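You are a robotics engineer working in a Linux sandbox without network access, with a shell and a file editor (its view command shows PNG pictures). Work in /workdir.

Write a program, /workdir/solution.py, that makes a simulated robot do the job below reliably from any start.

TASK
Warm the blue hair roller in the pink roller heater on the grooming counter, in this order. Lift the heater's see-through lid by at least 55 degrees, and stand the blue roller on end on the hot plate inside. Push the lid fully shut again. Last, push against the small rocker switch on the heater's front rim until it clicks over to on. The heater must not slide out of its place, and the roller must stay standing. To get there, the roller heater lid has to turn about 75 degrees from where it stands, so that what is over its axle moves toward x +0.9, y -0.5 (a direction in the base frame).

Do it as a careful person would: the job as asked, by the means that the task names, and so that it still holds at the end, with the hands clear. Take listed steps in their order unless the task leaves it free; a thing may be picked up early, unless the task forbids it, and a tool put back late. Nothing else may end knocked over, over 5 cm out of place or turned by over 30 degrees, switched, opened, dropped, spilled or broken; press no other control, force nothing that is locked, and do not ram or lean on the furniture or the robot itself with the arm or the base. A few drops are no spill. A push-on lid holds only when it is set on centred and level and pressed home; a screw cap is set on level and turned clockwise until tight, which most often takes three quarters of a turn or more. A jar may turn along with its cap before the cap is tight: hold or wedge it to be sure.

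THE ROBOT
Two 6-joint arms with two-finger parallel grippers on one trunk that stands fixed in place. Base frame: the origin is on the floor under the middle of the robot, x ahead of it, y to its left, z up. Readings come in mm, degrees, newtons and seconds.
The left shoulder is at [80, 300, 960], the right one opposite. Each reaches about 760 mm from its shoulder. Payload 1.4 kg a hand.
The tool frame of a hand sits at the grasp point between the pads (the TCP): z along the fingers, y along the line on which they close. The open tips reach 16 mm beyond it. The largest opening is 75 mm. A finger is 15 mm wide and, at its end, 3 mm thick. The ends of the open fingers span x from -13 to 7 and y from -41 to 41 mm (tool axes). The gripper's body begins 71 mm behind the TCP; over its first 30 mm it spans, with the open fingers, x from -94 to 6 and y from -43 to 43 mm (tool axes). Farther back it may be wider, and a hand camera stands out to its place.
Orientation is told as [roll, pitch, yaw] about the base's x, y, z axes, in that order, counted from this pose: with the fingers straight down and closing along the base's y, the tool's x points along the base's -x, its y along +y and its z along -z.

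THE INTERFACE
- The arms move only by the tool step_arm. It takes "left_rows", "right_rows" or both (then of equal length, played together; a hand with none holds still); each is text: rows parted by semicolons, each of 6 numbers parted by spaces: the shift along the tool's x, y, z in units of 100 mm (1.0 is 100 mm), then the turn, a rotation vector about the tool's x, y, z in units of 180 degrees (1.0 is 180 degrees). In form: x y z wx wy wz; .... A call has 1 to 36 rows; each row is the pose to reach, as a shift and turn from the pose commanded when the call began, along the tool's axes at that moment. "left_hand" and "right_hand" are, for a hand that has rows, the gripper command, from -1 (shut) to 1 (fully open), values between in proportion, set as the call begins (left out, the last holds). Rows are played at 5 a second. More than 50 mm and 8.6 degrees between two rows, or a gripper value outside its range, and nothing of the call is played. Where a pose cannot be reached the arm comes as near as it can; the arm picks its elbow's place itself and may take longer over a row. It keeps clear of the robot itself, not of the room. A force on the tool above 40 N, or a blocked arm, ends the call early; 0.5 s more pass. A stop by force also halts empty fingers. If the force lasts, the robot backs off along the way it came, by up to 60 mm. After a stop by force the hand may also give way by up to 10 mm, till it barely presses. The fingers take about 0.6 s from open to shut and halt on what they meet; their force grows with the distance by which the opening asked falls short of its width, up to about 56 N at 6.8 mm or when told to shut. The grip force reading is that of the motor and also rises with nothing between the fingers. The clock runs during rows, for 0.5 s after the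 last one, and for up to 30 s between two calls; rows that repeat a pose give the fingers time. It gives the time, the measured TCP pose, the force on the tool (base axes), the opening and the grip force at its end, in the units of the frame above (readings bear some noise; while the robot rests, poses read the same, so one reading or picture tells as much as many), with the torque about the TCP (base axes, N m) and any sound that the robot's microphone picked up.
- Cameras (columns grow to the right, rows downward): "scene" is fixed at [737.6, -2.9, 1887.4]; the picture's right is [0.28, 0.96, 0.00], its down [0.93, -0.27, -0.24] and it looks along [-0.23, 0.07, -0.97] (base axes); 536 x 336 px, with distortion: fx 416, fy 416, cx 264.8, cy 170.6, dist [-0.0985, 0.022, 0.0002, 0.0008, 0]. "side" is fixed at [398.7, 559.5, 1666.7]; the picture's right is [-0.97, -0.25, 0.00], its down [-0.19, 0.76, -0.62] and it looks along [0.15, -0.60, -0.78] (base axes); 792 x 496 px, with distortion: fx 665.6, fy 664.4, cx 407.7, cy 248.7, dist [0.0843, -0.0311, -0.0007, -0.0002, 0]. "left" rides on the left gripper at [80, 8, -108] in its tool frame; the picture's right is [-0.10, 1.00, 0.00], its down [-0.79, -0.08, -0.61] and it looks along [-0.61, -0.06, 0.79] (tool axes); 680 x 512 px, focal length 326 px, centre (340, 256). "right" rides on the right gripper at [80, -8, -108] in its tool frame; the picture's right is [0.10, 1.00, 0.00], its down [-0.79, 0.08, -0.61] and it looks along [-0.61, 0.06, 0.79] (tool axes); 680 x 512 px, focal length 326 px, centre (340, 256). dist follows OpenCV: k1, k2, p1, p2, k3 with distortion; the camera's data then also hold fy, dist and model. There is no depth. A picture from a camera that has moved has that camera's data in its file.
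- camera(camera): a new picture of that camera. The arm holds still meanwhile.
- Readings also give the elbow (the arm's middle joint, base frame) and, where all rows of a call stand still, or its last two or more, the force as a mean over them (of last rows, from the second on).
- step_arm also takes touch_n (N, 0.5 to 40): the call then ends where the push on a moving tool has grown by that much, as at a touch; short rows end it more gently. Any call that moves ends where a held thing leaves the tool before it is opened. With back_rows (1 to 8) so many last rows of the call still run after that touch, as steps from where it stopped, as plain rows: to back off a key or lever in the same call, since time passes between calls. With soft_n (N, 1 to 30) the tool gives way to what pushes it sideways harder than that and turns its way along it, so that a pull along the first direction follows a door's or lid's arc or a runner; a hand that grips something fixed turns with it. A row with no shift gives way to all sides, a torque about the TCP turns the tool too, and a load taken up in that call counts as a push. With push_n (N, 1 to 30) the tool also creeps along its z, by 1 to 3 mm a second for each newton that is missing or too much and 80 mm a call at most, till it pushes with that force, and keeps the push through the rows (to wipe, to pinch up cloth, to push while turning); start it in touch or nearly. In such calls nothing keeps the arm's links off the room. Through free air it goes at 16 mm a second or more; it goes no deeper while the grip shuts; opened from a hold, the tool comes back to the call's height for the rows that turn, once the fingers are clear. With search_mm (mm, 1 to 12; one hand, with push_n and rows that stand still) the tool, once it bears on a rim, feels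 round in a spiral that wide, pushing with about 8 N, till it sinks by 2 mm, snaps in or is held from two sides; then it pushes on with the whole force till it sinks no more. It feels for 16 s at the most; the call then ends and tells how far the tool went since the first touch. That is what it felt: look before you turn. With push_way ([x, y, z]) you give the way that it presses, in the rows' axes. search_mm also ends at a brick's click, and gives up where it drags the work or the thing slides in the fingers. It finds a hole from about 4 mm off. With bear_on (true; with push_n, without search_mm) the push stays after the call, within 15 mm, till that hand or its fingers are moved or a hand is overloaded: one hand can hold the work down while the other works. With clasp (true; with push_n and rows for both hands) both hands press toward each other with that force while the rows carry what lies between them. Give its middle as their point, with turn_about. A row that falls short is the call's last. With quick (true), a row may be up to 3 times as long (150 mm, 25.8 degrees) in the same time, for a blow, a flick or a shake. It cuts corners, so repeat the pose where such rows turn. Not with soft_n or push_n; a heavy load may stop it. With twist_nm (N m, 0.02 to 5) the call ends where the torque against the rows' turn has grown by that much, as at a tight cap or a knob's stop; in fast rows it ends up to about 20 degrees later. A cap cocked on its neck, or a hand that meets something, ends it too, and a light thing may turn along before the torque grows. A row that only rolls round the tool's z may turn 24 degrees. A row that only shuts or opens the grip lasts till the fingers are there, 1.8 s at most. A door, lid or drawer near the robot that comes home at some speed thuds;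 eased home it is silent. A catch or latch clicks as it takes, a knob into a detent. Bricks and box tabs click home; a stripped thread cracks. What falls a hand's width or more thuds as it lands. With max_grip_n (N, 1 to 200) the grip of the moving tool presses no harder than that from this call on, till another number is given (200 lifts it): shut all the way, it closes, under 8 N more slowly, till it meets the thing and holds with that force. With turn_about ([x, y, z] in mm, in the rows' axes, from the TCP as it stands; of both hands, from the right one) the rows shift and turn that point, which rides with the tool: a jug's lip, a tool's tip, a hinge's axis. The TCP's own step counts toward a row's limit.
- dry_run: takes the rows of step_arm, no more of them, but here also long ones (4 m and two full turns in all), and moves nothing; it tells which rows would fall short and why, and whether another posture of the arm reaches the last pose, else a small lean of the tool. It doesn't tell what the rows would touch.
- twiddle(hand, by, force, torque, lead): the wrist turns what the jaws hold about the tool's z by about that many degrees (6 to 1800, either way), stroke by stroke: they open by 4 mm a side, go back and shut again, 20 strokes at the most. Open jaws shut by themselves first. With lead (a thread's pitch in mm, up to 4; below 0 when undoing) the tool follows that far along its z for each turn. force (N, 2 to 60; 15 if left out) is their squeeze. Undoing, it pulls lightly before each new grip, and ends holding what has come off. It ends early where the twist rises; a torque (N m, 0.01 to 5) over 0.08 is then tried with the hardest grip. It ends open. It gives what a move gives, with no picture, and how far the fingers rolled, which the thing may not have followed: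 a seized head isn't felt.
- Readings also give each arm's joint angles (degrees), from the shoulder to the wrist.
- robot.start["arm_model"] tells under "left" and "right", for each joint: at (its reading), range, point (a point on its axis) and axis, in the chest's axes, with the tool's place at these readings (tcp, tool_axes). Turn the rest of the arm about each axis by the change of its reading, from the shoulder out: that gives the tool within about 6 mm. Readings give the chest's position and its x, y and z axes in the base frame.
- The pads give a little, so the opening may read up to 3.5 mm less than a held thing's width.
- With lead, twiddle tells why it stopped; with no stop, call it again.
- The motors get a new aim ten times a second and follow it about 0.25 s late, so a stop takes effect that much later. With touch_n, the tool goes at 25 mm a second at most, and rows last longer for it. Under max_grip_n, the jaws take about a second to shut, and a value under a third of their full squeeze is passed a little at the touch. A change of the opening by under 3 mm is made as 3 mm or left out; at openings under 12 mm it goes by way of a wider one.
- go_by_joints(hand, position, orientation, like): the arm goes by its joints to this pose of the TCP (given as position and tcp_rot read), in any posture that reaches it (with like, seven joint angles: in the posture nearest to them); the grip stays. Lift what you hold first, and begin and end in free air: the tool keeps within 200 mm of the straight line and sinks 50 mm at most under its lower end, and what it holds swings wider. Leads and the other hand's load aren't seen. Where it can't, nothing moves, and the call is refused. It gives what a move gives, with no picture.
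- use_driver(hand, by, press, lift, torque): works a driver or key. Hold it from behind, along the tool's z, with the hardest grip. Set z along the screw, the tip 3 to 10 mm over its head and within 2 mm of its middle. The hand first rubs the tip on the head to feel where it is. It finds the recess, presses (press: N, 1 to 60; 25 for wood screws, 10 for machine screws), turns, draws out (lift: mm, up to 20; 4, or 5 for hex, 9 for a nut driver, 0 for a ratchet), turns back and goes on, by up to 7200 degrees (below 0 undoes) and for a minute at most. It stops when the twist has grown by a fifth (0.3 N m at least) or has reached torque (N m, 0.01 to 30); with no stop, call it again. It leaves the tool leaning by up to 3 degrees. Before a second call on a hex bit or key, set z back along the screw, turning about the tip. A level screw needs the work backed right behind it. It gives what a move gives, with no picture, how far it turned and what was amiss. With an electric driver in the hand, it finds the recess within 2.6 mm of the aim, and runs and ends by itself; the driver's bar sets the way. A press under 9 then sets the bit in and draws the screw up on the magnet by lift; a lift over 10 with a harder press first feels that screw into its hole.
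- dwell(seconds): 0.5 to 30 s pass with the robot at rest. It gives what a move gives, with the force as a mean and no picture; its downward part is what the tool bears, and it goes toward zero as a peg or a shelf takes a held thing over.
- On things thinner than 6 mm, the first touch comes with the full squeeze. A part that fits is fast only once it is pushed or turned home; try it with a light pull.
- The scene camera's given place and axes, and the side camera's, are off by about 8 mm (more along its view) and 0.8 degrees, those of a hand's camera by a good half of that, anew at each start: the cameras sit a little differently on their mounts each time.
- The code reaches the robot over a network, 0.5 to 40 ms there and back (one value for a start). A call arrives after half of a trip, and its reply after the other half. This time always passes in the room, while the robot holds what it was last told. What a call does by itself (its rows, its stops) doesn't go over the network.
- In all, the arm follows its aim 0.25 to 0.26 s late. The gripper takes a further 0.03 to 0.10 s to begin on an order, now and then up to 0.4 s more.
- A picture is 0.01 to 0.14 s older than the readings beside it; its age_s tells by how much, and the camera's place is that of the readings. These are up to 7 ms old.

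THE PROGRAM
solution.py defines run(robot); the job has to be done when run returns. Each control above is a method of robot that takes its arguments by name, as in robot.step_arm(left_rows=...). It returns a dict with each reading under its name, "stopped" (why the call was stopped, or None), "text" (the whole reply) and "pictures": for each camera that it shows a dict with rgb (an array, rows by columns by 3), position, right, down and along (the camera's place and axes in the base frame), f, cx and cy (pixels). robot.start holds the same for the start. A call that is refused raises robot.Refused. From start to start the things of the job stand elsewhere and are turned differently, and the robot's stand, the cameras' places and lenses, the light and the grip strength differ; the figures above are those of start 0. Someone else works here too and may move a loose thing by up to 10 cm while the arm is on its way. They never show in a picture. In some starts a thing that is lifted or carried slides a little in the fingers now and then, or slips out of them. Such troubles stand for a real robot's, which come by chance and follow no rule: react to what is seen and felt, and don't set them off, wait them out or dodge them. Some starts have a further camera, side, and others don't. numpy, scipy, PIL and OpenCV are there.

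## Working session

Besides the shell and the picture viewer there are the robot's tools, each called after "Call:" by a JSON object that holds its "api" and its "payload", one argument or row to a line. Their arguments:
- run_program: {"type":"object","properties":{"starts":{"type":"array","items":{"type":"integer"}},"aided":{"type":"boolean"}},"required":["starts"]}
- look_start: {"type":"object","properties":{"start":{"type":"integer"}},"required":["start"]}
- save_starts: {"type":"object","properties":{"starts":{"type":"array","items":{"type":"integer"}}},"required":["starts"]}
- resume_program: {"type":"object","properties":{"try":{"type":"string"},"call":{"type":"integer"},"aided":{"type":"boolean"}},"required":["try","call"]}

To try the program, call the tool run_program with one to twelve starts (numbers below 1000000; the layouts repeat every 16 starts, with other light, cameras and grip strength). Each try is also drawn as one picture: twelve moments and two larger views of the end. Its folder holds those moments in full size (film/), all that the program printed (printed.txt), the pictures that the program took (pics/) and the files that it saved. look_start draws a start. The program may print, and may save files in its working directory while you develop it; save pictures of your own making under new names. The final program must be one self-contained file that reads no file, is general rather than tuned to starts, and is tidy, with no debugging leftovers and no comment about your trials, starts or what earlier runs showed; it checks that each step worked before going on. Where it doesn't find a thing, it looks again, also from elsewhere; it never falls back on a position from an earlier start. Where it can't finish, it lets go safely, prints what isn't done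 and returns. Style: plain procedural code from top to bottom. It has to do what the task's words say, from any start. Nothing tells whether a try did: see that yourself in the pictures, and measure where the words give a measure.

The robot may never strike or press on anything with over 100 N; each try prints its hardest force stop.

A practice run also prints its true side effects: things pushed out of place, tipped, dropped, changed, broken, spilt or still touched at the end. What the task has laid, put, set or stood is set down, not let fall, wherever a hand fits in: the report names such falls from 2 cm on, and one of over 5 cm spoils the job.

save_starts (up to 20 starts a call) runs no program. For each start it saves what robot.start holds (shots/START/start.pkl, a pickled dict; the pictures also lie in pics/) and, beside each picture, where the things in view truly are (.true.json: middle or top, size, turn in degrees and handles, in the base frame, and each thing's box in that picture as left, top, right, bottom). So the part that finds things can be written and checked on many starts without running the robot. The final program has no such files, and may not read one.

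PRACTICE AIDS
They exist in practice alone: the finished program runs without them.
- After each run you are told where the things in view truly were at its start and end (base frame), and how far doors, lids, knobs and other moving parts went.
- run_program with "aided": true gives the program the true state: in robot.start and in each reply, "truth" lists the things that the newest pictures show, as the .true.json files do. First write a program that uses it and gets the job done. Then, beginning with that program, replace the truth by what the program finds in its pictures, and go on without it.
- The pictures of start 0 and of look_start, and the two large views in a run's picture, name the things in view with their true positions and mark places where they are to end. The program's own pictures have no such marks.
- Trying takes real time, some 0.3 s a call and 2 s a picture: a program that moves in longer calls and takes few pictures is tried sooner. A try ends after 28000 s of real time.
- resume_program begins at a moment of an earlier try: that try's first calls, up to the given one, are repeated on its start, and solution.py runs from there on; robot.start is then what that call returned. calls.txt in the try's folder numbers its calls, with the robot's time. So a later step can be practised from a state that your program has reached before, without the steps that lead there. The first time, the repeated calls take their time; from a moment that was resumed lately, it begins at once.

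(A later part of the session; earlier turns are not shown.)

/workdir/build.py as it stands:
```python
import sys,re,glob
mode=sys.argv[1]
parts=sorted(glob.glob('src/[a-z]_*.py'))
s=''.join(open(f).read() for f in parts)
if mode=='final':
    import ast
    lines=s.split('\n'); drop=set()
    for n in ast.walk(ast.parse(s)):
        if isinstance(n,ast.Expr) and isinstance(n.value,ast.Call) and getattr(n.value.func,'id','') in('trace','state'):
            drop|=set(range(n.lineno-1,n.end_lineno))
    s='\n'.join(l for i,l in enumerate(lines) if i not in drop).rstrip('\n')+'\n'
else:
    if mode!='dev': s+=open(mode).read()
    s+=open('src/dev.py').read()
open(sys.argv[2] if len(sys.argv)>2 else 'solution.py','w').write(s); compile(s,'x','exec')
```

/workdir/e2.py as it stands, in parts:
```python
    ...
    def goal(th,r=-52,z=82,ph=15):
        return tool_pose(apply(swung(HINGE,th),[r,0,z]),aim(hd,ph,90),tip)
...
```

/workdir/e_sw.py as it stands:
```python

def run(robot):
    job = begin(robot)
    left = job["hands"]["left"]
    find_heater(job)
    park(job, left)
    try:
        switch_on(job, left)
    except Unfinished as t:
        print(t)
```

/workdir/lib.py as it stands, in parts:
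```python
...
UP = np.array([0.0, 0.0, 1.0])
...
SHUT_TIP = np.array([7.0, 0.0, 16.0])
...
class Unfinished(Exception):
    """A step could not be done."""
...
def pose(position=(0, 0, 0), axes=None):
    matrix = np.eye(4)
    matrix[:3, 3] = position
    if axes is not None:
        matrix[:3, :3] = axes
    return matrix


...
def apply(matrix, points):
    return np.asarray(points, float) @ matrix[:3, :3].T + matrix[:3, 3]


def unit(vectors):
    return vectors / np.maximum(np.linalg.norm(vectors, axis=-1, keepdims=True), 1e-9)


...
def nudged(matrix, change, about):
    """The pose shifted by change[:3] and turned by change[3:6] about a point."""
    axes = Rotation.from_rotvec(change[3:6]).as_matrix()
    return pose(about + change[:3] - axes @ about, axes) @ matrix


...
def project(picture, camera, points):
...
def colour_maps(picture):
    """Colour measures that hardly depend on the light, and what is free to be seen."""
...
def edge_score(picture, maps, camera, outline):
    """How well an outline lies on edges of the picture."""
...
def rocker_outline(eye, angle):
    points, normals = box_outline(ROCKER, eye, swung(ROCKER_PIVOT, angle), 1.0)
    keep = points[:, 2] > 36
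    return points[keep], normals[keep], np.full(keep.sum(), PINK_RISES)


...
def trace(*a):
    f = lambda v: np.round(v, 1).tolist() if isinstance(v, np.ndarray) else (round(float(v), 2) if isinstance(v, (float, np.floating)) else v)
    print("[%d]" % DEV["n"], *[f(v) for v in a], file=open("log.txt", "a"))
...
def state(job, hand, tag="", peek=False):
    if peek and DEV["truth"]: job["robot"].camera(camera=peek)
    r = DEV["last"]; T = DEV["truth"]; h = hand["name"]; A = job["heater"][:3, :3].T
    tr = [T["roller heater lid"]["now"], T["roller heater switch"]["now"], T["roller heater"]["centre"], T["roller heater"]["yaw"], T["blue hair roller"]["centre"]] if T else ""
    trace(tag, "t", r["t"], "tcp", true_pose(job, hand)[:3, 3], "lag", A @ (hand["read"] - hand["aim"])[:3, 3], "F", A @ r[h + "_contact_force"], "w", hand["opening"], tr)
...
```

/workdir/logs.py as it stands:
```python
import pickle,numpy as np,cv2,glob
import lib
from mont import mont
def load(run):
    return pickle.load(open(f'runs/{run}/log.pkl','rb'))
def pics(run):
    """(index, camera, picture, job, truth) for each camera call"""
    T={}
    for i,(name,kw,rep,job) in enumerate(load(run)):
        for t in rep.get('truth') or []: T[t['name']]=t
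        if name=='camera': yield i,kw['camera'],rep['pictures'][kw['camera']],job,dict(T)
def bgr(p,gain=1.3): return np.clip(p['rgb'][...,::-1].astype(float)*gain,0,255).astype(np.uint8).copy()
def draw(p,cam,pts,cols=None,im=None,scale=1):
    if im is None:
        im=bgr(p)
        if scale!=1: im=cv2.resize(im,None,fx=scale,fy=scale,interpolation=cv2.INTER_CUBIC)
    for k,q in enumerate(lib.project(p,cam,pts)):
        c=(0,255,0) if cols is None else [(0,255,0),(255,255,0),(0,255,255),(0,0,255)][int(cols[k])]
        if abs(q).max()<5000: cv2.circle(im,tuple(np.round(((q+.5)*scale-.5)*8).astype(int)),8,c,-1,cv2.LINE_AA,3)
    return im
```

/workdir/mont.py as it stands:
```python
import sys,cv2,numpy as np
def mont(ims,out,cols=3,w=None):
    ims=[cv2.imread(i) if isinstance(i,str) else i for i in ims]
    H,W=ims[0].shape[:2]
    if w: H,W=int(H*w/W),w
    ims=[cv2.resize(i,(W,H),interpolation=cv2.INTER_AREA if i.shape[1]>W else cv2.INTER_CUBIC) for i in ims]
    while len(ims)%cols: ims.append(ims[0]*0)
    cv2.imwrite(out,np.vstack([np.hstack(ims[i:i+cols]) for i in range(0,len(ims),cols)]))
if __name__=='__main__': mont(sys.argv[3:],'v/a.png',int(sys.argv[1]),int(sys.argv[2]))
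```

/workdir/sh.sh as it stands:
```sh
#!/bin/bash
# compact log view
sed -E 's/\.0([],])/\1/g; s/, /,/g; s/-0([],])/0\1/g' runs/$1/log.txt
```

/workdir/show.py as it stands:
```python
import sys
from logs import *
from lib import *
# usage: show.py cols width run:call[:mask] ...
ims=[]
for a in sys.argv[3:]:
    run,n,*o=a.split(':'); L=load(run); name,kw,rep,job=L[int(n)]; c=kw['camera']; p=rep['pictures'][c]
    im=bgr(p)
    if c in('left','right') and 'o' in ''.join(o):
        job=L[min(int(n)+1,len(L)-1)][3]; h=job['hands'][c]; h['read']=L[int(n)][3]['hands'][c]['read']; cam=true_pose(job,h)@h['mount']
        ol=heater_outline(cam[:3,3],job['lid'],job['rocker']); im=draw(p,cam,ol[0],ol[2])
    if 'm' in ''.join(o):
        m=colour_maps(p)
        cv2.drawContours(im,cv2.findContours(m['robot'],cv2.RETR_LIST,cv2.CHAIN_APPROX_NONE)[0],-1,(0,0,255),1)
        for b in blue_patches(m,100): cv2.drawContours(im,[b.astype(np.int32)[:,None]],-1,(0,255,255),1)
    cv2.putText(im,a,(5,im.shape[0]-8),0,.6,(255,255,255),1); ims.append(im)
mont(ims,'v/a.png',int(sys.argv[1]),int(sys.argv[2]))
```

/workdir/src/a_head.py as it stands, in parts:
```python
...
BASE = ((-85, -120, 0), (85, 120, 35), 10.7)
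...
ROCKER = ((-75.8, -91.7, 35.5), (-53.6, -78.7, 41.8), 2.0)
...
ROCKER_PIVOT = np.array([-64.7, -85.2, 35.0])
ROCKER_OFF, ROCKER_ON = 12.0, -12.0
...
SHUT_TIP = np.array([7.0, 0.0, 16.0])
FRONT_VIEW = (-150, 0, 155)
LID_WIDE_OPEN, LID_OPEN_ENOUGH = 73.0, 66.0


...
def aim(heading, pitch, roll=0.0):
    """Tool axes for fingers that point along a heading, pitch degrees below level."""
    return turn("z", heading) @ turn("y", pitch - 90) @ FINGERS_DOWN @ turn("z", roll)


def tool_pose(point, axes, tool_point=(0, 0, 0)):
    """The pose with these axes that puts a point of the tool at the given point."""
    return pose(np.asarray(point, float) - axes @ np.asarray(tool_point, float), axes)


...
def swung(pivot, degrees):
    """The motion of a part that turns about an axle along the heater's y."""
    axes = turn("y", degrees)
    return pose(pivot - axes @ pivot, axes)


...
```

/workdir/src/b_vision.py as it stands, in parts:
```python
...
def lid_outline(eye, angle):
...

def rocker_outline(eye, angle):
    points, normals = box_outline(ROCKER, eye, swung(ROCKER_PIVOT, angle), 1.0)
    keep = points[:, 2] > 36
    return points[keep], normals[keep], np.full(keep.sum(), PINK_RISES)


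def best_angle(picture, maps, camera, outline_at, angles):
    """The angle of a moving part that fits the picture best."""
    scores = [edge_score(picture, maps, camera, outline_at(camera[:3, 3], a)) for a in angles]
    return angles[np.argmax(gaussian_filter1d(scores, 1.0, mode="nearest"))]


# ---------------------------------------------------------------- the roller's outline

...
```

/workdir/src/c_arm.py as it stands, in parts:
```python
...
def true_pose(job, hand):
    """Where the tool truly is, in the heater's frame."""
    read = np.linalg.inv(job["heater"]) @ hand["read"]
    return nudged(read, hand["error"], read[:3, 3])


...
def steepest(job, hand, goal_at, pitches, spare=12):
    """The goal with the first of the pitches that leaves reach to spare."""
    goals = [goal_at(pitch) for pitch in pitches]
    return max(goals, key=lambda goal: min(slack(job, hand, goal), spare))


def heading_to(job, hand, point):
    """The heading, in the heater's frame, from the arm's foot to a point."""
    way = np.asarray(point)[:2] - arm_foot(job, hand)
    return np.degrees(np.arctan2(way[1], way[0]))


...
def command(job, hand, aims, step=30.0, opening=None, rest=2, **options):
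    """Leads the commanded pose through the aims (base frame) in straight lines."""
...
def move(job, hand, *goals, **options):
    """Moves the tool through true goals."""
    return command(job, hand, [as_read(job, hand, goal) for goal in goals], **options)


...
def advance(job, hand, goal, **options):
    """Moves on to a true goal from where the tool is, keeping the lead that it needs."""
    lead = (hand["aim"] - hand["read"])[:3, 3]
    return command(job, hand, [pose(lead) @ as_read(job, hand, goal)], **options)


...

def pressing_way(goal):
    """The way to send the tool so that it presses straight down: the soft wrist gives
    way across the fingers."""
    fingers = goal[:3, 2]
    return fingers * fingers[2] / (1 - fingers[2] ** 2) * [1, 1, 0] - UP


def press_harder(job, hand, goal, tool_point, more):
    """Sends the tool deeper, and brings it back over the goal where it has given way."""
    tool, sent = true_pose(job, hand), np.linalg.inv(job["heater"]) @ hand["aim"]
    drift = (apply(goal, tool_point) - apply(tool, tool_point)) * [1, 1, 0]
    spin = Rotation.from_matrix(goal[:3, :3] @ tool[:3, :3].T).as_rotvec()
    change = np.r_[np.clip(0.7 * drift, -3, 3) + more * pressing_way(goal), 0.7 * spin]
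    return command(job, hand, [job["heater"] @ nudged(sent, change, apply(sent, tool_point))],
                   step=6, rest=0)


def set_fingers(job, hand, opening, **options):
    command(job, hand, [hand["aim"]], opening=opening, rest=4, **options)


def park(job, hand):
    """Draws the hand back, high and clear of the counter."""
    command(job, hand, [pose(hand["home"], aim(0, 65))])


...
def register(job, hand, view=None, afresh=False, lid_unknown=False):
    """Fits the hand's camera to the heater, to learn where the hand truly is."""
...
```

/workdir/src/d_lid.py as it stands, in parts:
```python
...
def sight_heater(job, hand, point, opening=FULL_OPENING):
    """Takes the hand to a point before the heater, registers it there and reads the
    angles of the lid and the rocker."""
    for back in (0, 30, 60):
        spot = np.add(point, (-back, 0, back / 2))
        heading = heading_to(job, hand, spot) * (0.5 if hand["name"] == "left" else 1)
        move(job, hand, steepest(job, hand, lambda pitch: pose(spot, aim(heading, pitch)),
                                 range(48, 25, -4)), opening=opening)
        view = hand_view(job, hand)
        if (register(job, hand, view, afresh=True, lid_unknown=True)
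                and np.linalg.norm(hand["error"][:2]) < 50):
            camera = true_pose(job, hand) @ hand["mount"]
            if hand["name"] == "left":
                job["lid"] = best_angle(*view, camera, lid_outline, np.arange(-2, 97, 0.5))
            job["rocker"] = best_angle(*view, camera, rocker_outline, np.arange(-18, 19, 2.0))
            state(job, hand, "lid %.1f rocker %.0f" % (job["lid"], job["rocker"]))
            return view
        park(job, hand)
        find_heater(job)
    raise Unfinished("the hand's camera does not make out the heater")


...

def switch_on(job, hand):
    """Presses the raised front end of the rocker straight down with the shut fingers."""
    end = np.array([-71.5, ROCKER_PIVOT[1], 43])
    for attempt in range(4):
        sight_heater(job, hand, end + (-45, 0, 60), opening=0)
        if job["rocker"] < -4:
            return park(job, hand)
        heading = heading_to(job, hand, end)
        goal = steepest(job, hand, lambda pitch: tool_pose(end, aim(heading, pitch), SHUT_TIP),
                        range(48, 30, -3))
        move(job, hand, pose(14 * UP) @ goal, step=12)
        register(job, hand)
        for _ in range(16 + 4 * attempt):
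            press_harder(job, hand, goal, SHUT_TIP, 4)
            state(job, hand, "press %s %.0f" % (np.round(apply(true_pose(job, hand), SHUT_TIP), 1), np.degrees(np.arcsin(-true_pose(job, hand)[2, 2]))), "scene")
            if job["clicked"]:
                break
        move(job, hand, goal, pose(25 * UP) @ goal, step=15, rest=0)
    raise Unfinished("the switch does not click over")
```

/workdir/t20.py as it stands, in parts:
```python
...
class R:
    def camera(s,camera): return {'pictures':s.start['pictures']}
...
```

```bash
cd /workdir && python3 show.py 2 680 009_start5:4:o 009_start5:6:o
```

```text
(no output)
```

View /workdir/v/a.png

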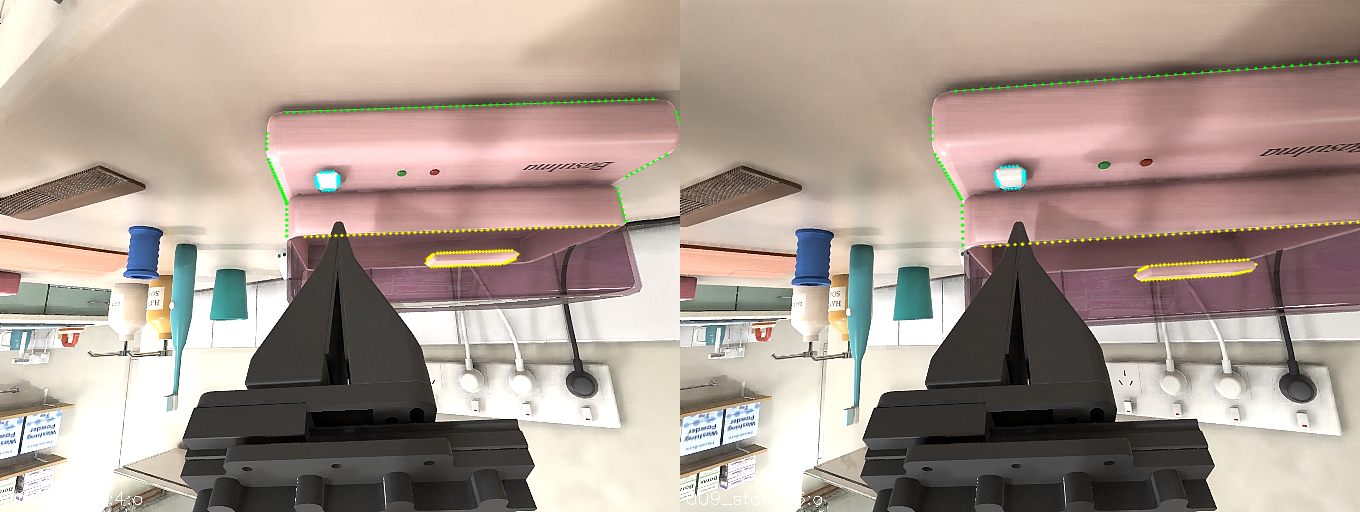

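```bash
cd /workdir && python3 - <<'EOF'
p='src/c_arm.py'; s=open(p).read()
a=s.index('def pressing_way'); b=s.index('def set_fingers')
s=s[:a]+'''def pressing_way(goal):
    """The way to send a soft arm so that it presses straight down: its tip gives way
    outward as well as upward."""
    fingers = goal[:3, 2]
    return -UP - (0.1 - 0.7 * fingers[2]) * unit(fingers * [1, 1, 0])


def steer(job, hand, goal, tool_point, by):
    """Shifts the commanded pose, and brings a point of the tool back over its goal."""
    tool, sent = true_pose(job, hand), np.linalg.inv(job["heater"]) @ hand["aim"]
    drift = (apply(goal, tool_point) - apply(tool, tool_point)) * [1, 1, 0]
    spin = Rotation.from_matrix(goal[:3, :3] @ tool[:3, :3].T).as_rotvec()
    change = np.r_[by + np.clip(0.8 * drift, -5, 5), 0.5 * spin]
    command(job, hand, [job["heater"] @ nudged(sent, change, apply(sent, tool_point))], step=6, rest=0)
    return (apply(tool, tool_point) - apply(true_pose(job, hand), tool_point))[2]


'''+s[b:]
open(p,'w').write(s)
p='src/d_lid.py'; s=open(p).read()
a=s.index('        move(job, hand, pose(14 * UP) @ goal, step=12)')
s=s[:a]+'''        move(job, hand, pose((-12, 0, 14)) @ goal, step=12)
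        register(job, hand)
        advance(job, hand, pose(5 * UP) @ goal, step=5, rest=1)
        sunk = np.inf
        for _ in range(18 + 4 * attempt):
            way = pressing_way(goal) if sunk < 1.5 and apply(true_pose(job, hand), SHUT_TIP)[2] < end[2] + 2 else -UP
            sunk = steer(job, hand, goal, SHUT_TIP, 4 * way)
            state(job, hand, "press %s %.0f" % (np.round(apply(true_pose(job, hand), SHUT_TIP), 1), np.degrees(np.arcsin(-true_pose(job, hand)[2, 2]))), "scene")
            if job["clicked"]:
                break
        move(job, hand, goal, pose(25 * UP) @ goal, step=15, rest=0)
    raise Unfinished("the switch does not click over")
'''
open(p,'w').write(s)
EOF
python3 build.py e_sw.py
```

```text
(no output)
```

Call:
{"api": "run_program", "payload": {
  "starts": [5],
  "aided": true
}}

```text
start 5: the program ran to its end; ended at 96 s after 170 calls; force stops 0; side effects: none; picture: runs/010_start5/film.png
truly, at the start (base frame, mm): roller heater lid middle [733.0, 48.0, 950.0], turned to -0.0 degrees (shut 0.0, open 95.0); blue hair roller middle [673.0, -276.0, 878.0], turned 63.0 degrees; roller heater hot plate top [734.0, 48.0, 889.0], turned -120.0 degrees; roller heater switch middle [619.0, 16.0, 889.0], turned to -12.0 degrees (shut -12.0, open 12.0); comb middle [574.0, -240.0, 852.0], turned -98.0 degrees; orange flannel middle [645.0, -521.0, 853.0], its own corners [[514.0, -434.0, 853.0], [556.0, -648.0, 853.0], [772.0, -606.0, 853.0], [730.0, -392.0, 853.0]], 100% lying open; hair dryer middle [777.0, 390.0, 889.0], turned -90.0 degrees; electric toothbrush middle [744.0, -300.0, 958.0], turned -90.0 degrees; hair dryer switch middle [774.0, 342.0, 904.0], slid to 0.0 (shut 0.0, open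 20.0); grooming counter top drawer middle [690.0, -100.0, 709.0], slid to 0.0 (shut 0.0, open 336.0); roller heater middle [717.0, 58.0, 882.0], turned -120.0 degrees
truly, at the end (base frame, mm): roller heater lid middle [738.0, 48.0, 950.0], turned to -0.0 degrees (shut 0.0, open 95.0); blue hair roller middle [673.0, -276.0, 878.0], turned 63.0 degrees; roller heater hot plate top [739.0, 48.0, 889.0], turned -118.0 degrees; roller heater switch middle [623.0, 14.0, 889.0], turned to 12.0 degrees (shut -12.0, open 12.0); roller heater middle [721.0, 57.0, 882.0], turned -118.0 degrees; comb middle [574.0, -240.0, 852.0], turned -98.0 degrees; grooming counter top drawer middle [690.0, -100.0, 709.0], slid to 0.0 (shut 0.0, open 336.0); roller heater cord middle [938.0, 44.0, 909.0]; orange flannel middle [645.0, -521.0, 853.0], its own corners [[514.0, -434.0, 853.0], [556.0, -648.0, 853.0], [772.0, -606.0, 853.0], [730.0, -392.0, 853.0]], 100% lying open; electric toothbrush middle [744.0, -300.0, 958.0], turned -90.0 degrees; toothbrush charger middle [874.0, -200.0, 871.0], turned -90.0 degrees; hair dryer switch middle [774.0, 342.0, 904.0], slid to 0.0 (shut 0.0, open 20.0); hair dryer middle [777.0, 390.0, 889.0], turned -90.0 degrees; toothbrush charger cord middle [990.0, -57.0, 889.0]; grooming counter second drawer middle [690.0, -100.0, 541.0], slid to 0.0 (shut 0.0, open 336.0); toothbrush charger plug middle [1025.0, 15.0, 1053.0], turned -90.0 degrees
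truly, parts that move: roller heater lid turns from 0 (shut) to 95 (open) degrees: -0 at the start, -0 to -0 on the way, -0 at the end; roller heater switch turns from -12 (shut) to 12 (open) degrees: -12 at the start, -12 to 12 on the way, 12 at the end; hair dryer switch slides from 0 (shut) to 20 (open) mm: 0 at the start, 0 to 0 on the way, 0 at the end; grooming counter top drawer slides from 0 (shut) to 336 (open) mm: 0 at the start, 0 to 0 on the way, 0 at the end; grooming counter second drawer slides from 0 (shut) to 336 (open) mm: 0 at the start, 0 to 0 on the way, 0 at the end
the switch does not click over
```

```bash
cd /workdir && ./sh.sh 010_start5 | sed -E 's/,\[[0-9]+,-?[0-9]+,878\]//; s/ +/ /g; s/t [0-9.]+ tcp \[[^]]*\]//; s/w 0.0//' | cut -c1-170 | head -30
```

```text
[1] afar -30 0.99 [4.4,2.3,3.7] 200 0.71
[4] register left [3.1,5,-11.5] [-1.1,2.8,2.5] doubt [0.6,0.3,0.5] 223 0.99
[4] lid 0.0 rocker 14  lag [-0.6,-0.1,4.2] F [-5.1,0.1,0]  [0,-12,[717,58,882],-120]
[6] register left [0.8,0.8,-1.2] [0,-0.3,0] doubt [0.5,0.2,0.3] 187 0.92
[9] press [-69.7 -83.9 50. ] 47  lag [0.8,3.6,9.7] F [-3,0.5,0.9]  [0,-12,[717,58,882],-120]
[11] press [-71.5 -85.2 44.4] 48  lag [0.5,3.3,8.2] F [2.8,0.2,2.6]  [0,-12,[717,58,882],-120]
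[13] press [-70.1 -85.3 42. ] 48  lag [1.8,3.2,9.8] F [3,0.5,2.7]  [0,-11.9,[717,58,882],-120]
[15] press [-66.1 -85.2 40.7] 47  lag [6.6,3.2,12.4] F [3.4,0.9,3.7]  [0,-11.9,[717,58,882],-120]
[17] press [-65.5 -85.8 41. ] 46  lag [13.5,2.7,16.4] F [4.5,0.4,2]  [0,-11.9,[717,58,882],-120]
[19] press [-69.7 -85.3 42.2] 45  lag [16.2,2.7,21.5] F [12.5,0.6,3.6]  [0,-11.5,[717,58,882],-120]
[21] press [-73.9 -86.3 41.3] 47  lag [15.9,1.8,24.7] F [-3.4,-0.4,1.4]  [0,-10.7,[717,58,882],-120]
[22] >> None ['heard: click']
[23] press [-83.8 -86.1 33. ] 49  lag [7.1,1.2,20.5] F [-5.8,0.7,3.9]  [0,-11.8,[717,58,882],-120]
[26] register left [-0.4,-1.9,-0.4] [0,0.2,-0.1] doubt [0.7,0.3,0.7] 214 0.99
[26] lid 0.0 rocker 14  lag [0.1,-1,-6.8] F [7.7,1,1.9]  [0,-12,[717,57,882],-120]
[28] register left [1,0.2,0.7] [0.1,0.2,-0.1] doubt [0.5,0.3,0.3] 171 0.87
[31] press [-71.1 -84.4 46.1] 48  lag [0.1,-0.1,5.7] F [3.2,-0.4,1.8]  [0,-12,[717,57,882],-120]
[33] press [-70.5 -84.5 42.7] 48  lag [0.9,0.5,6.3] F [4.8,1,1.9]  [0,-11.8,[717,57,882],-120]
[35] press [-66.9 -84.4 41.6] 47  lag [5,1.2,9.1] F [-8.9,-0.2,-0.8]  [0,-11.8,[717,57,882],-120]
[37] press [-67.7 -85.3 42.4] 46  lag [10,1,13.7] F [11.7,0.4,3.3]  [0,-11.8,[717,57,882],-120]
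[39] press [-68.8 -86.1 42.2] 46  lag [14,0.2,17.4] F [12.9,-0.3,4.5]  [0,-11.6,[717,57,882],-120]
[41] press [-71.9 -86.9 41.8] 46  lag [15.5,-1.2,20.9] F [-6.4,0.2,-0.1]  [0,-10.9,[717,57,882],-120]
[43] press [-72.4 -85.2 41.9] 46  lag [16.9,-0.8,24.9] F [4,0.4,2.3]  [0,-10.5,[717,57,882],-120]
[44] >> None ['heard: click']
[45] press [-83.2 -85.9 32.2] 50  lag [8.6,-1.4,19.5] F [-9.4,0,0.8]  [0,11.9,[717,57,882],-120]
[48] register left [-0.8,-2.2,-0.7] [0,-0.2,-0.2] doubt [0.8,0.4,0.7] 199 0.96
[48] lid 0.0 rocker 10  lag [-1.6,-1,-6.7] F [3.3,-0.4,0.2]  [0,11.9,[717,57,882],-120]
[50] register left [1.1,0.7,0.8] [-0.1,0.3,0] doubt [0.7,0.3,0.4] 173 0.91
[53] press [-70.9 -85.4 44.3] 48  lag [-2,-0.5,6.2] F [-3.5,0.2,0.3]  [0,11.9,[717,57,882],-120]
[55] press [-69. -84.1 40.1] 47  lag [0.3,0.5,5.9] F [0.7,0,1.1]  [0,12,[717,57,882],-120]
```

```bash
cd /workdir && python3 build.py dev lib.py && cat > t21.py <<'EOF'
import sys
from logs import *
from lib import *
ims=[]
for a in sys.argv[1:]:
    run,n=a.split(':'); n=int(n); L=load(run); name,kw,rep,job=L[n]; c=kw['camera']; p=rep['pictures'][c]
    job=L[min(n+1,len(L)-1)][3]; h=job['hands'][c]; h['read']=L[n][3]['hands'][c]['read']; cam=true_pose(job,h)@h['mount']
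    x,y=project(p,cam,np.array([-64.7,-85.2,40])).astype(int)
    im=bgr(p)[y-30:y+30,x-25:x+115]; k=5
    im=cv2.resize(im,None,fx=k,fy=k,interpolation=cv2.INTER_CUBIC)
    for ang,col in((12,(0,0,255)),(-12,(0,200,0))):
        for q in project(p,cam,rocker_outline(cam[:3,3],ang)[0]): cv2.circle(im,tuple(((q-[x-25,y-30]+.5)*k).astype(int)),1,col,-1)
    m=colour_maps(p)
    print(a,cam[:3,3].round(),[round(edge_score(p,m,cam,rocker_outline(cam[:3,3],g)),1) for g in range(-18,19,6)])
    ims.append(im)
mont(ims,'v/a.png',2,700)
EOF
./sh.sh 010_start5 | grep 'lid '| cut -c1-30; python3 t21.py 010_start5:26 010_start5:48 010_start5:28 010_start5:50
```

```text
[4] lid 0.0 rocker 14 t 5.7 tc
[26] lid 0.0 rocker 14 t 20.0 
[48] lid 0.0 rocker 10 t 34.5 
[106] lid 0.0 rocker 8 t 64.2 
010_start5:26 [-250.  -83.  127.] [np.float32(14.4), np.float32(16.4), np.float32(18.9), np.float32(21.4), np.float32(25.2), np.float32(33.0), np.float32(28.7)]
010_start5:48 [-253.  -82.  125.] [np.float32(24.8), np.float32(26.1), np.float32(26.6), np.float32(25.4), np.float32(27.5), np.float32(29.0), np.float32(25.1)]
010_start5:28 [-223.  -82.  105.] [np.float32(13.1), np.float32(15.0), np.float32(17.7), np.float32(21.1), np.float32(24.9), np.float32(33.1), np.float32(28.1)]
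010_start5:50 [-224.  -80.  107.] [np.float32(23.6), np.float32(25.1), np.float32(25.4), np.float32(25.7), np.float32(30.2), np.float32(25.8), np.float32(17.9)]
```

View /workdir/v/a.png

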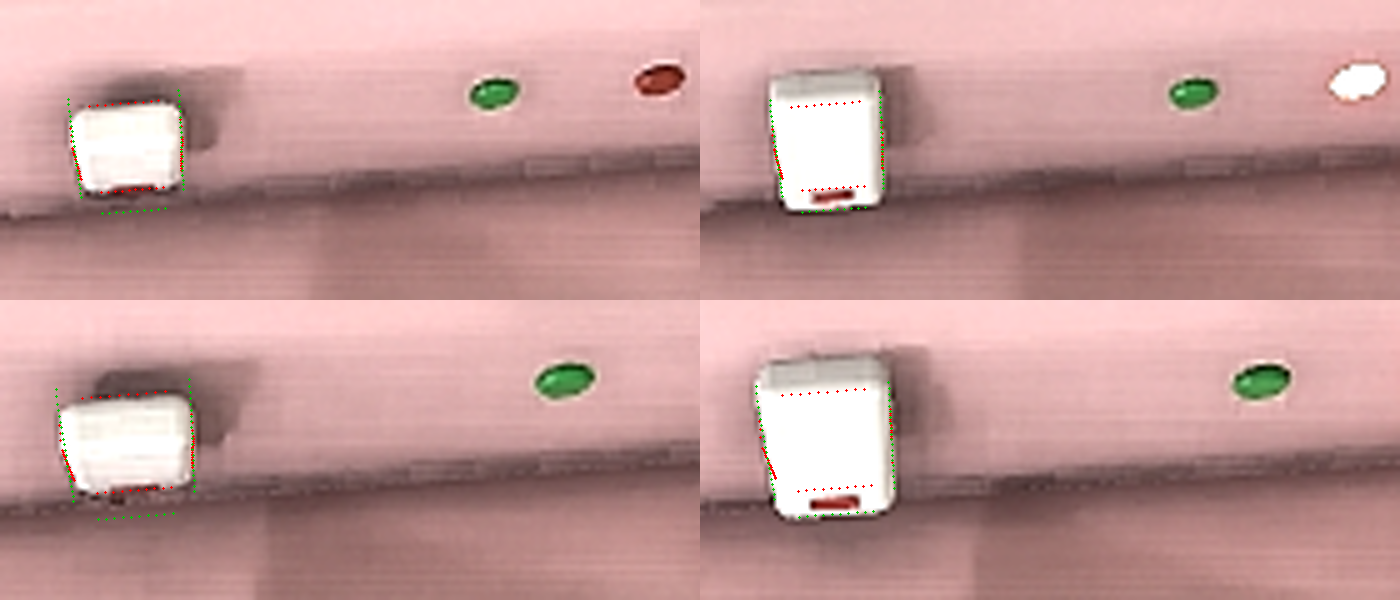

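```bash
cd /workdir && python3 - <<'EOF'
p='src/b_vision.py'; s=open(p).read()
a=s.index('def rocker_outline'); b=s.index("# ---------------------------------------------------------------- the roller's outline")
s=s[:a]+'''def lid_angle_seen(picture, maps, camera):
    angles = np.arange(-2, 97, 0.5)
    scores = [edge_score(picture, maps, camera, lid_outline(camera[:3, 3], a)) for a in angles]
    return angles[np.argmax(gaussian_filter1d(scores, 1.0, mode="nearest"))]


def rocker_angle_seen(picture, maps, camera):
    """From the front, the white rocker covers more of the picture when it is on."""
    shapes = []
    for angle in (ROCKER_OFF, ROCKER_ON):
        corners = apply(swung(ROCKER_PIVOT, angle), list(itertools.product(*zip(*ROCKER[:2]))))
        corners[:, 2] = np.maximum(corners[:, 2], BASE[1][2])
        hull = cv2.convexHull(np.round(project(picture, camera, corners)).astype(np.int32))
        shapes.append(cv2.fillConvexPoly(np.zeros(maps["pink"].shape, np.uint8), hull, 1))
    off, on = shapes
    around = cv2.dilate(on, np.ones((15, 15), np.uint8)) > cv2.dilate(on, np.ones((7, 7), np.uint8))
    if not (on > off).any():
        return ROCKER_OFF
    white = maps["pink"] < (np.median(maps["pink"][around]) + np.median(maps["pink"][off > 0])) / 2
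    trace("rocker", white[on > off].mean(), white[off > 0].mean())
    return ROCKER_ON if white[on > off].mean() > 0.45 else ROCKER_OFF


'''+s[b:]
open(p,'w').write(s)
p='src/c_arm.py'; s=open(p).read()
s=s.replace("np.clip(0.8 * drift, -5, 5)","np.clip(0.6 * drift, -4, 4)")
open(p,'w').write(s)
p='src/d_lid.py'; s=open(p).read()
s=s.replace('''                job["lid"] = best_angle(*view, camera, lid_outline, np.arange(-2, 97, 0.5))
            job["rocker"] = best_angle(*view, camera, rocker_outline, np.arange(-18, 19, 2.0))
''','''                job["lid"] = lid_angle_seen(*view, camera)
                job["rocker"] = rocker_angle_seen(*view, camera)
''')
a=s.index('def switch_on')
s=s[:a]+'''def press_rocker(job, hand, steps):
    """Presses the rocker's raised front end straight down with the shut fingers, harder
    and nearer to its edge step by step, until it clicks."""
    end = np.array([-69.0, ROCKER_PIVOT[1], 43.0])
    heading = heading_to(job, hand, end)
    goal = steepest(job, hand, lambda pitch: tool_pose(end, aim(heading, pitch), SHUT_TIP),
                    range(48, 30, -3))
    move(job, hand, pose((-12, 0, 14)) @ goal, step=12)
    register(job, hand)
    advance(job, hand, pose(5 * UP) @ goal, step=5, rest=1)
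    pressed = 0
    for _ in range(steps):
        way = pressing_way(goal) if pressed else -UP
        sunk = steer(job, hand, pose((-min(pressed / 2, 4), 0, 0)) @ goal, SHUT_TIP, 4 * way)
        state(job, hand, "press %s %.0f" % (np.round(apply(true_pose(job, hand), SHUT_TIP), 1), np.degrees(np.arcsin(-true_pose(job, hand)[2, 2]))), "scene")
        if job["clicked"]:
            break
        if pressed or (sunk < 2.5 and apply(true_pose(job, hand), SHUT_TIP)[2] < end[2] + 2):
            pressed += 1
    move(job, hand, pose((-12, 0, 30)) @ true_pose(job, hand), step=15, rest=0)


def switch_on(job, hand):
    for attempt in range(6):
        sight_heater(job, hand, ROCKER_VIEW, opening=0)
        if job["rocker"] == ROCKER_ON:
            return park(job, hand)
        press_rocker(job, hand, 16 + 3 * attempt)
    raise Unfinished("the switch does not click over")
'''
open(p,'w').write(s)
p='src/a_head.py'; s=open(p).read()
s=s.replace("FRONT_VIEW = (-150, 0, 155)\n","FRONT_VIEW = (-150, 0, 155)\nROCKER_VIEW = (-116, -85, 103)\n")
open(p,'w').write(s)
EOF
python3 build.py e_sw.py
```

```text
(no output)
```

Call:
{"api": "run_program", "payload": {
  "starts": [0,1,2,21],
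  "aided": true
}}

```text
start 0: the program ran to its end; ended at 25 s after 31 calls; force stops 0; side effects: none; picture: runs/011_start0/film.png
truly, at the start (base frame, mm): roller heater lid middle [683.0, 148.0, 950.0], turned to -0.0 degrees (shut 0.0, open 95.0); blue hair roller middle [633.0, -43.0, 878.0], turned -76.0 degrees; roller heater hot plate top [684.0, 148.0, 889.0], turned -120.0 degrees; roller heater switch middle [569.0, 116.0, 889.0], turned to -12.0 degrees (shut -12.0, open 12.0); comb middle [524.0, -140.0, 852.0], turned -98.0 degrees; orange flannel middle [595.0, -421.0, 853.0], its own corners [[464.0, -334.0, 853.0], [506.0, -548.0, 853.0], [722.0, -506.0, 853.0], [680.0, -292.0, 853.0]], 100% lying open; roller heater middle [667.0, 158.0, 882.0], turned -120.0 degrees; electric toothbrush middle [694.0, -200.0, 958.0], turned -90.0 degrees; hair dryer middle [727.0, 490.0, 889.0], turned -90.0 degrees; pink bath sponge middle [574.0, -620.0, 870.0]; grooming counter top drawer middle [640.0, 0.0, 709.0], slid to 0.0 (shut 0.0, open 336.0)
truly, at the end (base frame, mm): roller heater lid middle [683.0, 148.0, 950.0], turned to -0.0 degrees (shut 0.0, open 95.0); blue hair roller middle [633.0, -43.0, 878.0], turned -76.0 degrees; roller heater hot plate top [684.0, 148.0, 889.0], turned -120.0 degrees; roller heater switch middle [568.0, 117.0, 889.0], turned to 12.0 degrees (shut -12.0, open 12.0); comb middle [524.0, -140.0, 852.0], turned -98.0 degrees; orange flannel middle [595.0, -421.0, 853.0], its own corners [[464.0, -334.0, 853.0], [506.0, -548.0, 853.0], [722.0, -506.0, 853.0], [680.0, -292.0, 853.0]], 100% lying open; electric toothbrush middle [694.0, -200.0, 958.0], turned -90.0 degrees; roller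 heater middle [667.0, 158.0, 882.0], turned -120.0 degrees; hair dryer middle [727.0, 490.0, 889.0], turned -90.0 degrees; pink bath sponge middle [574.0, -620.0, 870.0]; grooming counter top drawer middle [640.0, 0.0, 709.0], slid to 0.0 (shut 0.0, open 336.0)
truly, parts that move: roller heater lid turns from 0 (shut) to 95 (open) degrees: -0 at the start, -0 to -0 on the way, -0 at the end; roller heater switch turns from -12 (shut) to 12 (open) degrees: -12 at the start, -12 to 12 on the way, 12 at the end; grooming counter top drawer slides from 0 (shut) to 336 (open) mm: 0 at the start, 0 to 0 on the way, 0 at the end; grooming counter second drawer slides from 0 (shut) to 336 (open) mm: 0 at the start, 0 to 0 on the way, 0 at the end

start 1: the program ran to its end; ended at 26 s after 33 calls; force stops 0; side effects: none; picture: runs/011_start1/film.png
truly, at the start (base frame, mm): roller heater lid middle [683.0, 48.0, 950.0], turned to -0.0 degrees (shut 0.0, open 95.0); blue hair roller middle [620.0, -212.0, 878.0], turned 153.0 degrees; roller heater hot plate top [684.0, 48.0, 889.0], turned -120.0 degrees; roller heater switch middle [569.0, 16.0, 889.0], turned to -12.0 degrees (shut -12.0, open 12.0); comb middle [524.0, -240.0, 852.0], turned -98.0 degrees; hair dryer middle [727.0, 390.0, 889.0], turned -90.0 degrees; orange flannel middle [595.0, -521.0, 853.0], its own corners [[464.0, -434.0, 853.0], [506.0, -648.0, 853.0], [722.0, -606.0, 853.0], [680.0, -392.0, 853.0]], 100% lying open; electric toothbrush middle [694.0, -300.0, 958.0], turned -90.0 degrees; hair dryer switch middle [724.0, 342.0, 904.0], slid to 0.0 (shut 0.0, open 20.0); grooming counter top drawer middle [640.0, -100.0, 709.0], slid to 0.0 (shut 0.0, open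 336.0); roller heater middle [667.0, 58.0, 882.0], turned -120.0 degrees; toothbrush charger middle [824.0, -200.0, 871.0], turned -90.0 degrees; grooming counter left door middle [485.0, 364.0, 458.0], turned to 0.0 degrees (shut 0.0, open 100.0)
truly, at the end (base frame, mm): roller heater lid middle [683.0, 48.0, 950.0], turned to -0.0 degrees (shut 0.0, open 95.0); blue hair roller middle [620.0, -212.0, 878.0], turned 153.0 degrees; roller heater hot plate top [684.0, 48.0, 889.0], turned -120.0 degrees; roller heater switch middle [567.0, 17.0, 889.0], turned to 12.0 degrees (shut -12.0, open 12.0); comb middle [524.0, -240.0, 852.0], turned -98.0 degrees; orange flannel middle [595.0, -521.0, 853.0], its own corners [[464.0, -434.0, 853.0], [506.0, -648.0, 853.0], [722.0, -606.0, 853.0], [680.0, -392.0, 853.0]], 100% lying open; electric toothbrush middle [694.0, -300.0, 958.0], turned -90.0 degrees; hair dryer middle [727.0, 390.0, 889.0], turned -90.0 degrees; hair dryer switch middle [724.0, 342.0, 904.0], slid to 0.0 (shut 0.0, open 20.0); grooming counter top drawer middle [640.0, -100.0, 709.0], slid to 0.0 (shut 0.0, open 336.0); roller heater middle [667.0, 58.0, 882.0], turned -120.0 degrees; toothbrush charger middle [824.0, -200.0, 871.0], turned -90.0 degrees
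truly, parts that move: roller heater lid turns from 0 (shut) to 95 (open) degrees: -0 at the start, -0 to -0 on the way, -0 at the end; roller heater switch turns from -12 (shut) to 12 (open) degrees: -12 at the start, -12 to 12 on the way, 12 at the end; hair dryer switch slides from 0 (shut) to 20 (open) mm: 0 at the start, 0 to 0 on the way, 0 at the end; grooming counter top drawer slides from 0 (shut) to 336 (open) mm: 0 at the start, 0 to 0 on the way, 0 at the end; grooming counter left door turns from 0 (shut) to 100 (open) degrees: 0 at the start, 0 to 0 on the way, 0 at the end; grooming counter second drawer slides from 0 (shut) to 336 (open) mm: 0 at the start, 0 to 0 on the way, 0 at the end

start 2: the program ran to its end; ended at 26 s after 31 calls; force stops 0; side effects: none; picture: runs/011_start2/film.png
truly, at the start (base frame, mm): roller heater lid middle [733.0, 98.0, 950.0], turned to -0.0 degrees (shut 0.0, open 95.0); blue hair roller middle [691.0, -125.0, 878.0], turned -167.0 degrees; roller heater hot plate top [734.0, 98.0, 889.0], turned -120.0 degrees; roller heater switch middle [619.0, 66.0, 889.0], turned to -12.0 degrees (shut -12.0, open 12.0); comb middle [574.0, -190.0, 852.0], turned -98.0 degrees; orange flannel middle [645.0, -471.0, 853.0], its own corners [[514.0, -384.0, 853.0], [556.0, -598.0, 853.0], [772.0, -556.0, 853.0], [730.0, -342.0, 853.0]], 100% lying open; electric toothbrush middle [744.0, -250.0, 958.0], turned -90.0 degrees; hair dryer middle [777.0, 440.0, 889.0], turned -90.0 degrees; roller heater middle [717.0, 108.0, 882.0], turned -120.0 degrees; grooming counter top drawer middle [690.0, -50.0, 709.0], slid to 0.0 (shut 0.0, open 336.0); pink bath sponge middle [624.0, -670.0, 870.0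]
truly, at the end (base frame, mm): roller heater lid middle [733.0, 98.0, 950.0], turned to -0.0 degrees (shut 0.0, open 95.0); blue hair roller middle [691.0, -125.0, 878.0], turned -167.0 degrees; roller heater hot plate top [734.0, 98.0, 889.0], turned -120.0 degrees; roller heater switch middle [618.0, 67.0, 889.0], turned to 12.0 degrees (shut -12.0, open 12.0); comb middle [574.0, -190.0, 852.0], turned -98.0 degrees; orange flannel middle [645.0, -471.0, 853.0], its own corners [[514.0, -384.0, 853.0], [556.0, -598.0, 853.0], [772.0, -556.0, 853.0], [730.0, -342.0, 853.0]], 100% lying open; electric toothbrush middle [744.0, -250.0, 958.0], turned -90.0 degrees; hair dryer middle [777.0, 440.0, 889.0], turned -90.0 degrees; roller heater middle [717.0, 108.0, 882.0], turned -120.0 degrees; grooming counter top drawer middle [690.0, -50.0, 709.0], slid to 0.0 (shut 0.0, open 336.0); pink bath sponge middle [624.0, -670.0, 870.0]
truly, parts that move: roller heater lid turns from 0 (shut) to 95 (open) degrees: -0 at the start, -0 to -0 on the way, -0 at the end; roller heater switch turns from -12 (shut) to 12 (open) degrees: -12 at the start, -12 to 12 on the way, 12 at the end; grooming counter top drawer slides from 0 (shut) to 336 (open) mm: 0 at the start, 0 to 0 on the way, 0 at the end; grooming counter second drawer slides from 0 (shut) to 336 (open) mm: 0 at the start, 0 to 0 on the way, 0 at the end

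start 21: the program ran to its end; ended at 26 s after 31 calls; force stops 0; side effects: none; picture: runs/011_start21/film.png
truly, at the start (base frame, mm): roller heater lid middle [733.0, 48.0, 950.0], turned to -0.0 degrees (shut 0.0, open 95.0); blue hair roller middle [673.0, -276.0, 878.0], turned 63.0 degrees; roller heater hot plate top [734.0, 48.0, 889.0], turned -120.0 degrees; roller heater switch middle [619.0, 16.0, 889.0], turned to -12.0 degrees (shut -12.0, open 12.0); comb middle [574.0, -240.0, 852.0], turned -98.0 degrees; orange flannel middle [645.0, -521.0, 853.0], its own corners [[514.0, -434.0, 853.0], [556.0, -648.0, 853.0], [772.0, -606.0, 853.0], [730.0, -392.0, 853.0]], 100% lying open; hair dryer middle [777.0, 390.0, 889.0], turned -90.0 degrees; electric toothbrush middle [744.0, -300.0, 958.0], turned -90.0 degrees; hair dryer switch middle [774.0, 342.0, 904.0], slid to 0.0 (shut 0.0, open 20.0); grooming counter top drawer middle [690.0, -100.0, 709.0], slid to 0.0 (shut 0.0, open 336.0); roller heater middle [717.0, 58.0, 882.0], turned -120.0 degrees
truly, at the end (base frame, mm): roller heater lid middle [733.0, 48.0, 950.0], turned to -0.0 degrees (shut 0.0, open 95.0); blue hair roller middle [673.0, -276.0, 878.0], turned 63.0 degrees; roller heater hot plate top [734.0, 48.0, 889.0], turned -120.0 degrees; roller heater switch middle [618.0, 17.0, 889.0], turned to 12.0 degrees (shut -12.0, open 12.0); comb middle [574.0, -240.0, 852.0], turned -98.0 degrees; orange flannel middle [645.0, -521.0, 853.0], its own corners [[514.0, -434.0, 853.0], [556.0, -648.0, 853.0], [772.0, -606.0, 853.0], [730.0, -392.0, 853.0]], 100% lying open; hair dryer middle [777.0, 390.0, 889.0], turned -90.0 degrees; electric toothbrush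 middle [744.0, -300.0, 958.0], turned -90.0 degrees; hair dryer switch middle [774.0, 342.0, 904.0], slid to 0.0 (shut 0.0, open 20.0); grooming counter top drawer middle [690.0, -100.0, 709.0], slid to 0.0 (shut 0.0, open 336.0); roller heater middle [717.0, 58.0, 882.0], turned -120.0 degrees
truly, parts that move: roller heater lid turns from 0 (shut) to 95 (open) degrees: -0 at the start, -0 to -0 on the way, -0 at the end; roller heater switch turns from -12 (shut) to 12 (open) degrees: -12 at the start, -12 to 12 on the way, 12 at the end; hair dryer switch slides from 0 (shut) to 20 (open) mm: 0 at the start, 0 to 0 on the way, 0 at the end; grooming counter top drawer slides from 0 (shut) to 336 (open) mm: 0 at the start, 0 to 0 on the way, 0 at the end; grooming counter second drawer slides from 0 (shut) to 336 (open) mm: 0 at the start, 0 to 0 on the way, 0 at the end
```

```bash
cd /workdir && for r in 0 1 2 21; do echo == $r; ./sh.sh 011_start$r | grep -v -E 'register|afar' | sed -E 's/,\[[0-9]+,-?[0-9]+,878\]//; s/ +/ /g; s/t [0-9.]+ tcp \[[^]]*\]//; s/w 0.0//; s/F \[[^]]*\]//; s/,882\]//' | cut -c1-170 | head -24; done
```

```text
== 0
[4] rocker 0.01 0.82
[4] lid 0.0 rocker 12  lag [-2.7,0.5,0.6]   [0,-12,[667,158,-120]
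[9] press [-66.5 -85.4 49.7] 47  lag [0.8,0.6,6.5]   [0,-12,[667,158,-120]
[11] press [-67.8 -85.4 46.1] 48  lag [0.9,0.4,6.8]   [0,-12,[667,158,-120]
[13] press [-68.5 -84.8 42. ] 48  lag [1,0.9,6.8]   [0,-11.5,[667,158,-120]
[15] press [-66. -84.6 41.3] 47  lag [3.6,1.3,10]   [0,-11.6,[667,158,-120]
[17] press [-61.4 -84.4 39.9] 46  lag [12.2,2.2,12.4]   [0,-12,[667,158,-120]
[19] press [-62.1 -84.5 40.1] 45  lag [17.5,3,16.5]   [0,-12,[667,158,-120]
[21] press [-65.5 -84.6 40.5] 46  lag [20.3,3.7,20.8]   [0,-11.8,[667,158,-120]
[23] press [-66.8 -84.3 40.3] 46  lag [24.4,4.8,24.6]   [0,-11.4,[667,158,-120]
[25] press [-68. -85. 40.3] 46  lag [28.2,5.1,28.5]   [0,-10.8,[667,158,-120]
[26] >> None ['heard: click']
[27] press [-72.1 -84.8 38.5] 47  lag [28.8,5.8,30.8]   [0,12,[667,158,-120]
[30] rocker 0.7 0.96
[30] lid 0.0 rocker -12  lag [3.2,0.8,-2.1]   [0,12,[667,158,-120]
== 1
[4] rocker 0.0 0.86
[4] lid 0.0 rocker 12  lag [-3.6,2.9,1.4]   [0,-12,[667,58,-120]
[9] press [-67.4 -85.4 45.6] 48  lag [0.4,-0.8,3.2]   [0,-12,[667,58,-120]
[11] press [-67.5 -85.6 43.2] 48  lag [1.2,-1.1,4.7]   [0,-12,[667,58,-120]
[13] press [-63.9 -85.2 40.8] 47  lag [8.1,-1,6.2]   [0,-11.6,[667,58,-120]
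[15] press [-65.9 -85.1 41.5] 46  lag [11.9,-0.9,10.8]   [0,-11.6,[667,58,-120]
[17] press [-66.9 -84.2 41.3] 46  lag [15.9,0,14.5]   [0,-11.6,[667,58,-120]
[19] press [-69. -84.5 41.3] 46  lag [18.4,0.2,18.4]   [0,-11.5,[667,58,-120]
[21] press [-70.5 -85. 41.4] 46  lag [20.6,0.2,22.5]   [0,-11.3,[667,58,-120]
[23] press [-71.3 -84.5 41. ] 46  lag [22.9,0.8,26]   [0,-10.8,[667,58,-120]
[25] press [-72.6 -85.5 40.9] 47  lag [24.6,0.2,29.9]   [0,-10.6,[667,58,-120]
[27] press [-73.4 -85. 39.9] 47  lag [26.4,0.5,32.9]   [0,-2.8,[667,58,-120]
[28] >> None ['heard: click']
[29] press [-82.9 -85.3 32.2] 49  lag [19.6,0.3,29.4]   [0,12,[667,58,-120]
[32] rocker 0.7 0.95
[32] lid 0.0 rocker -12  lag [1.8,-0.2,-3]   [0,12,[667,58,-120]
== 2
[4] rocker 0.0 0.83
[4] lid 0.0 rocker 12  lag [-3.9,5,0.4]   [0,-12,[717,108,-120]
[9] press [-67.4 -85.3 48.7] 47  lag [0.8,1.5,8.2]   [0,-12,[717,108,-120]
[11] press [-68.8 -86. 43. ] 48  lag [0.5,0.8,6.5]   [0,-11.7,[717,108,-120]
[13] press [-67.9 -85.5 42. ] 48  lag [1.6,0.9,9.5]   [0,-11.7,[717,108,-120]
[15] press [-60.2 -84.1 40.8] 46  lag [11.9,2.2,12]   [0,-12,[717,108,-120]
[17] press [-62.7 -84. 40.7] 46  lag [15.6,3.2,15.8]   [0,-12,[717,108,-120]
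[19] press [-66.2 -84.3 41.6] 46  lag [18.2,3.9,20.6]   [0,-11.9,[717,108,-120]
[21] press [-68.5 -86. 41.3] 46  lag [21.1,3,24.4]   [0,-11.4,[717,108,-120]
[23] press [-69.3 -85.7 41.2] 46  lag [24.3,3.1,28.2]   [0,-11.2,[717,108,-120]
[25] press [-69.6 -84.5 41. ] 46  lag [27.8,4.3,31.9]   [0,-10.9,[717,108,-120]
[26] >> None ['heard: click']
[27] press [-75.9 -84.8 37.6] 47  lag [25.8,4.7,32.6]   [0,12,[717,108,-120]
[30] rocker 0.7 0.96
[30] lid 0.0 rocker -12  lag [3.9,2.4,-0.7]   [0,12,[717,108,-120]
== 21
[4] rocker 0.0 0.8
[4] lid 0.0 rocker 12  lag [1.3,3.1,0.6]   [0,-12,[717,58,-120]
[9] press [-67. -85.5 47.4] 47  lag [0.9,1.8,7.4]   [0,-12,[717,58,-120]
[11] press [-68. -85. 45.6] 48  lag [1.1,2.2,9.6]   [0,-12,[717,58,-120]
[13] press [-64. -85.1 41.1] 47  lag [5.3,2.1,8.9]   [0,-11.7,[717,58,-120]
[15] press [-64.1 -85.4 41.5] 47  lag [8.1,1.9,13.4]   [0,-11.8,[717,58,-120]
[17] press [-63.9 -85.2 41.2] 46  lag [13.7,1.9,16.9]   [0,-12,[717,58,-120]
[19] press [-66.5 -85.9 41.5] 46  lag [16.8,1.3,21.1]   [0,-11.9,[717,58,-120]
[21] press [-69. -86.1 41.5] 46  lag [18.9,0.8,25]   [0,-11.3,[717,58,-120]
[23] press [-70.7 -84.2 41.4] 46  lag [20.7,2.3,28.8]   [0,-10.6,[717,58,-120]
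[25] press [-71. -86. 41.6] 46  lag [23.2,1.2,33]   [0,-9.6,[717,58,-120]
[26] >> None ['heard: click']
[27] press [-75.3 -85.8 38. ] 47  lag [22.1,1.1,33.4]   [0,12,[717,58,-120]
[30] rocker 0.7 0.97
[30] lid 0.0 rocker -12  lag [-0.2,-2,-5.4]   [0,12,[717,58,-120]
```

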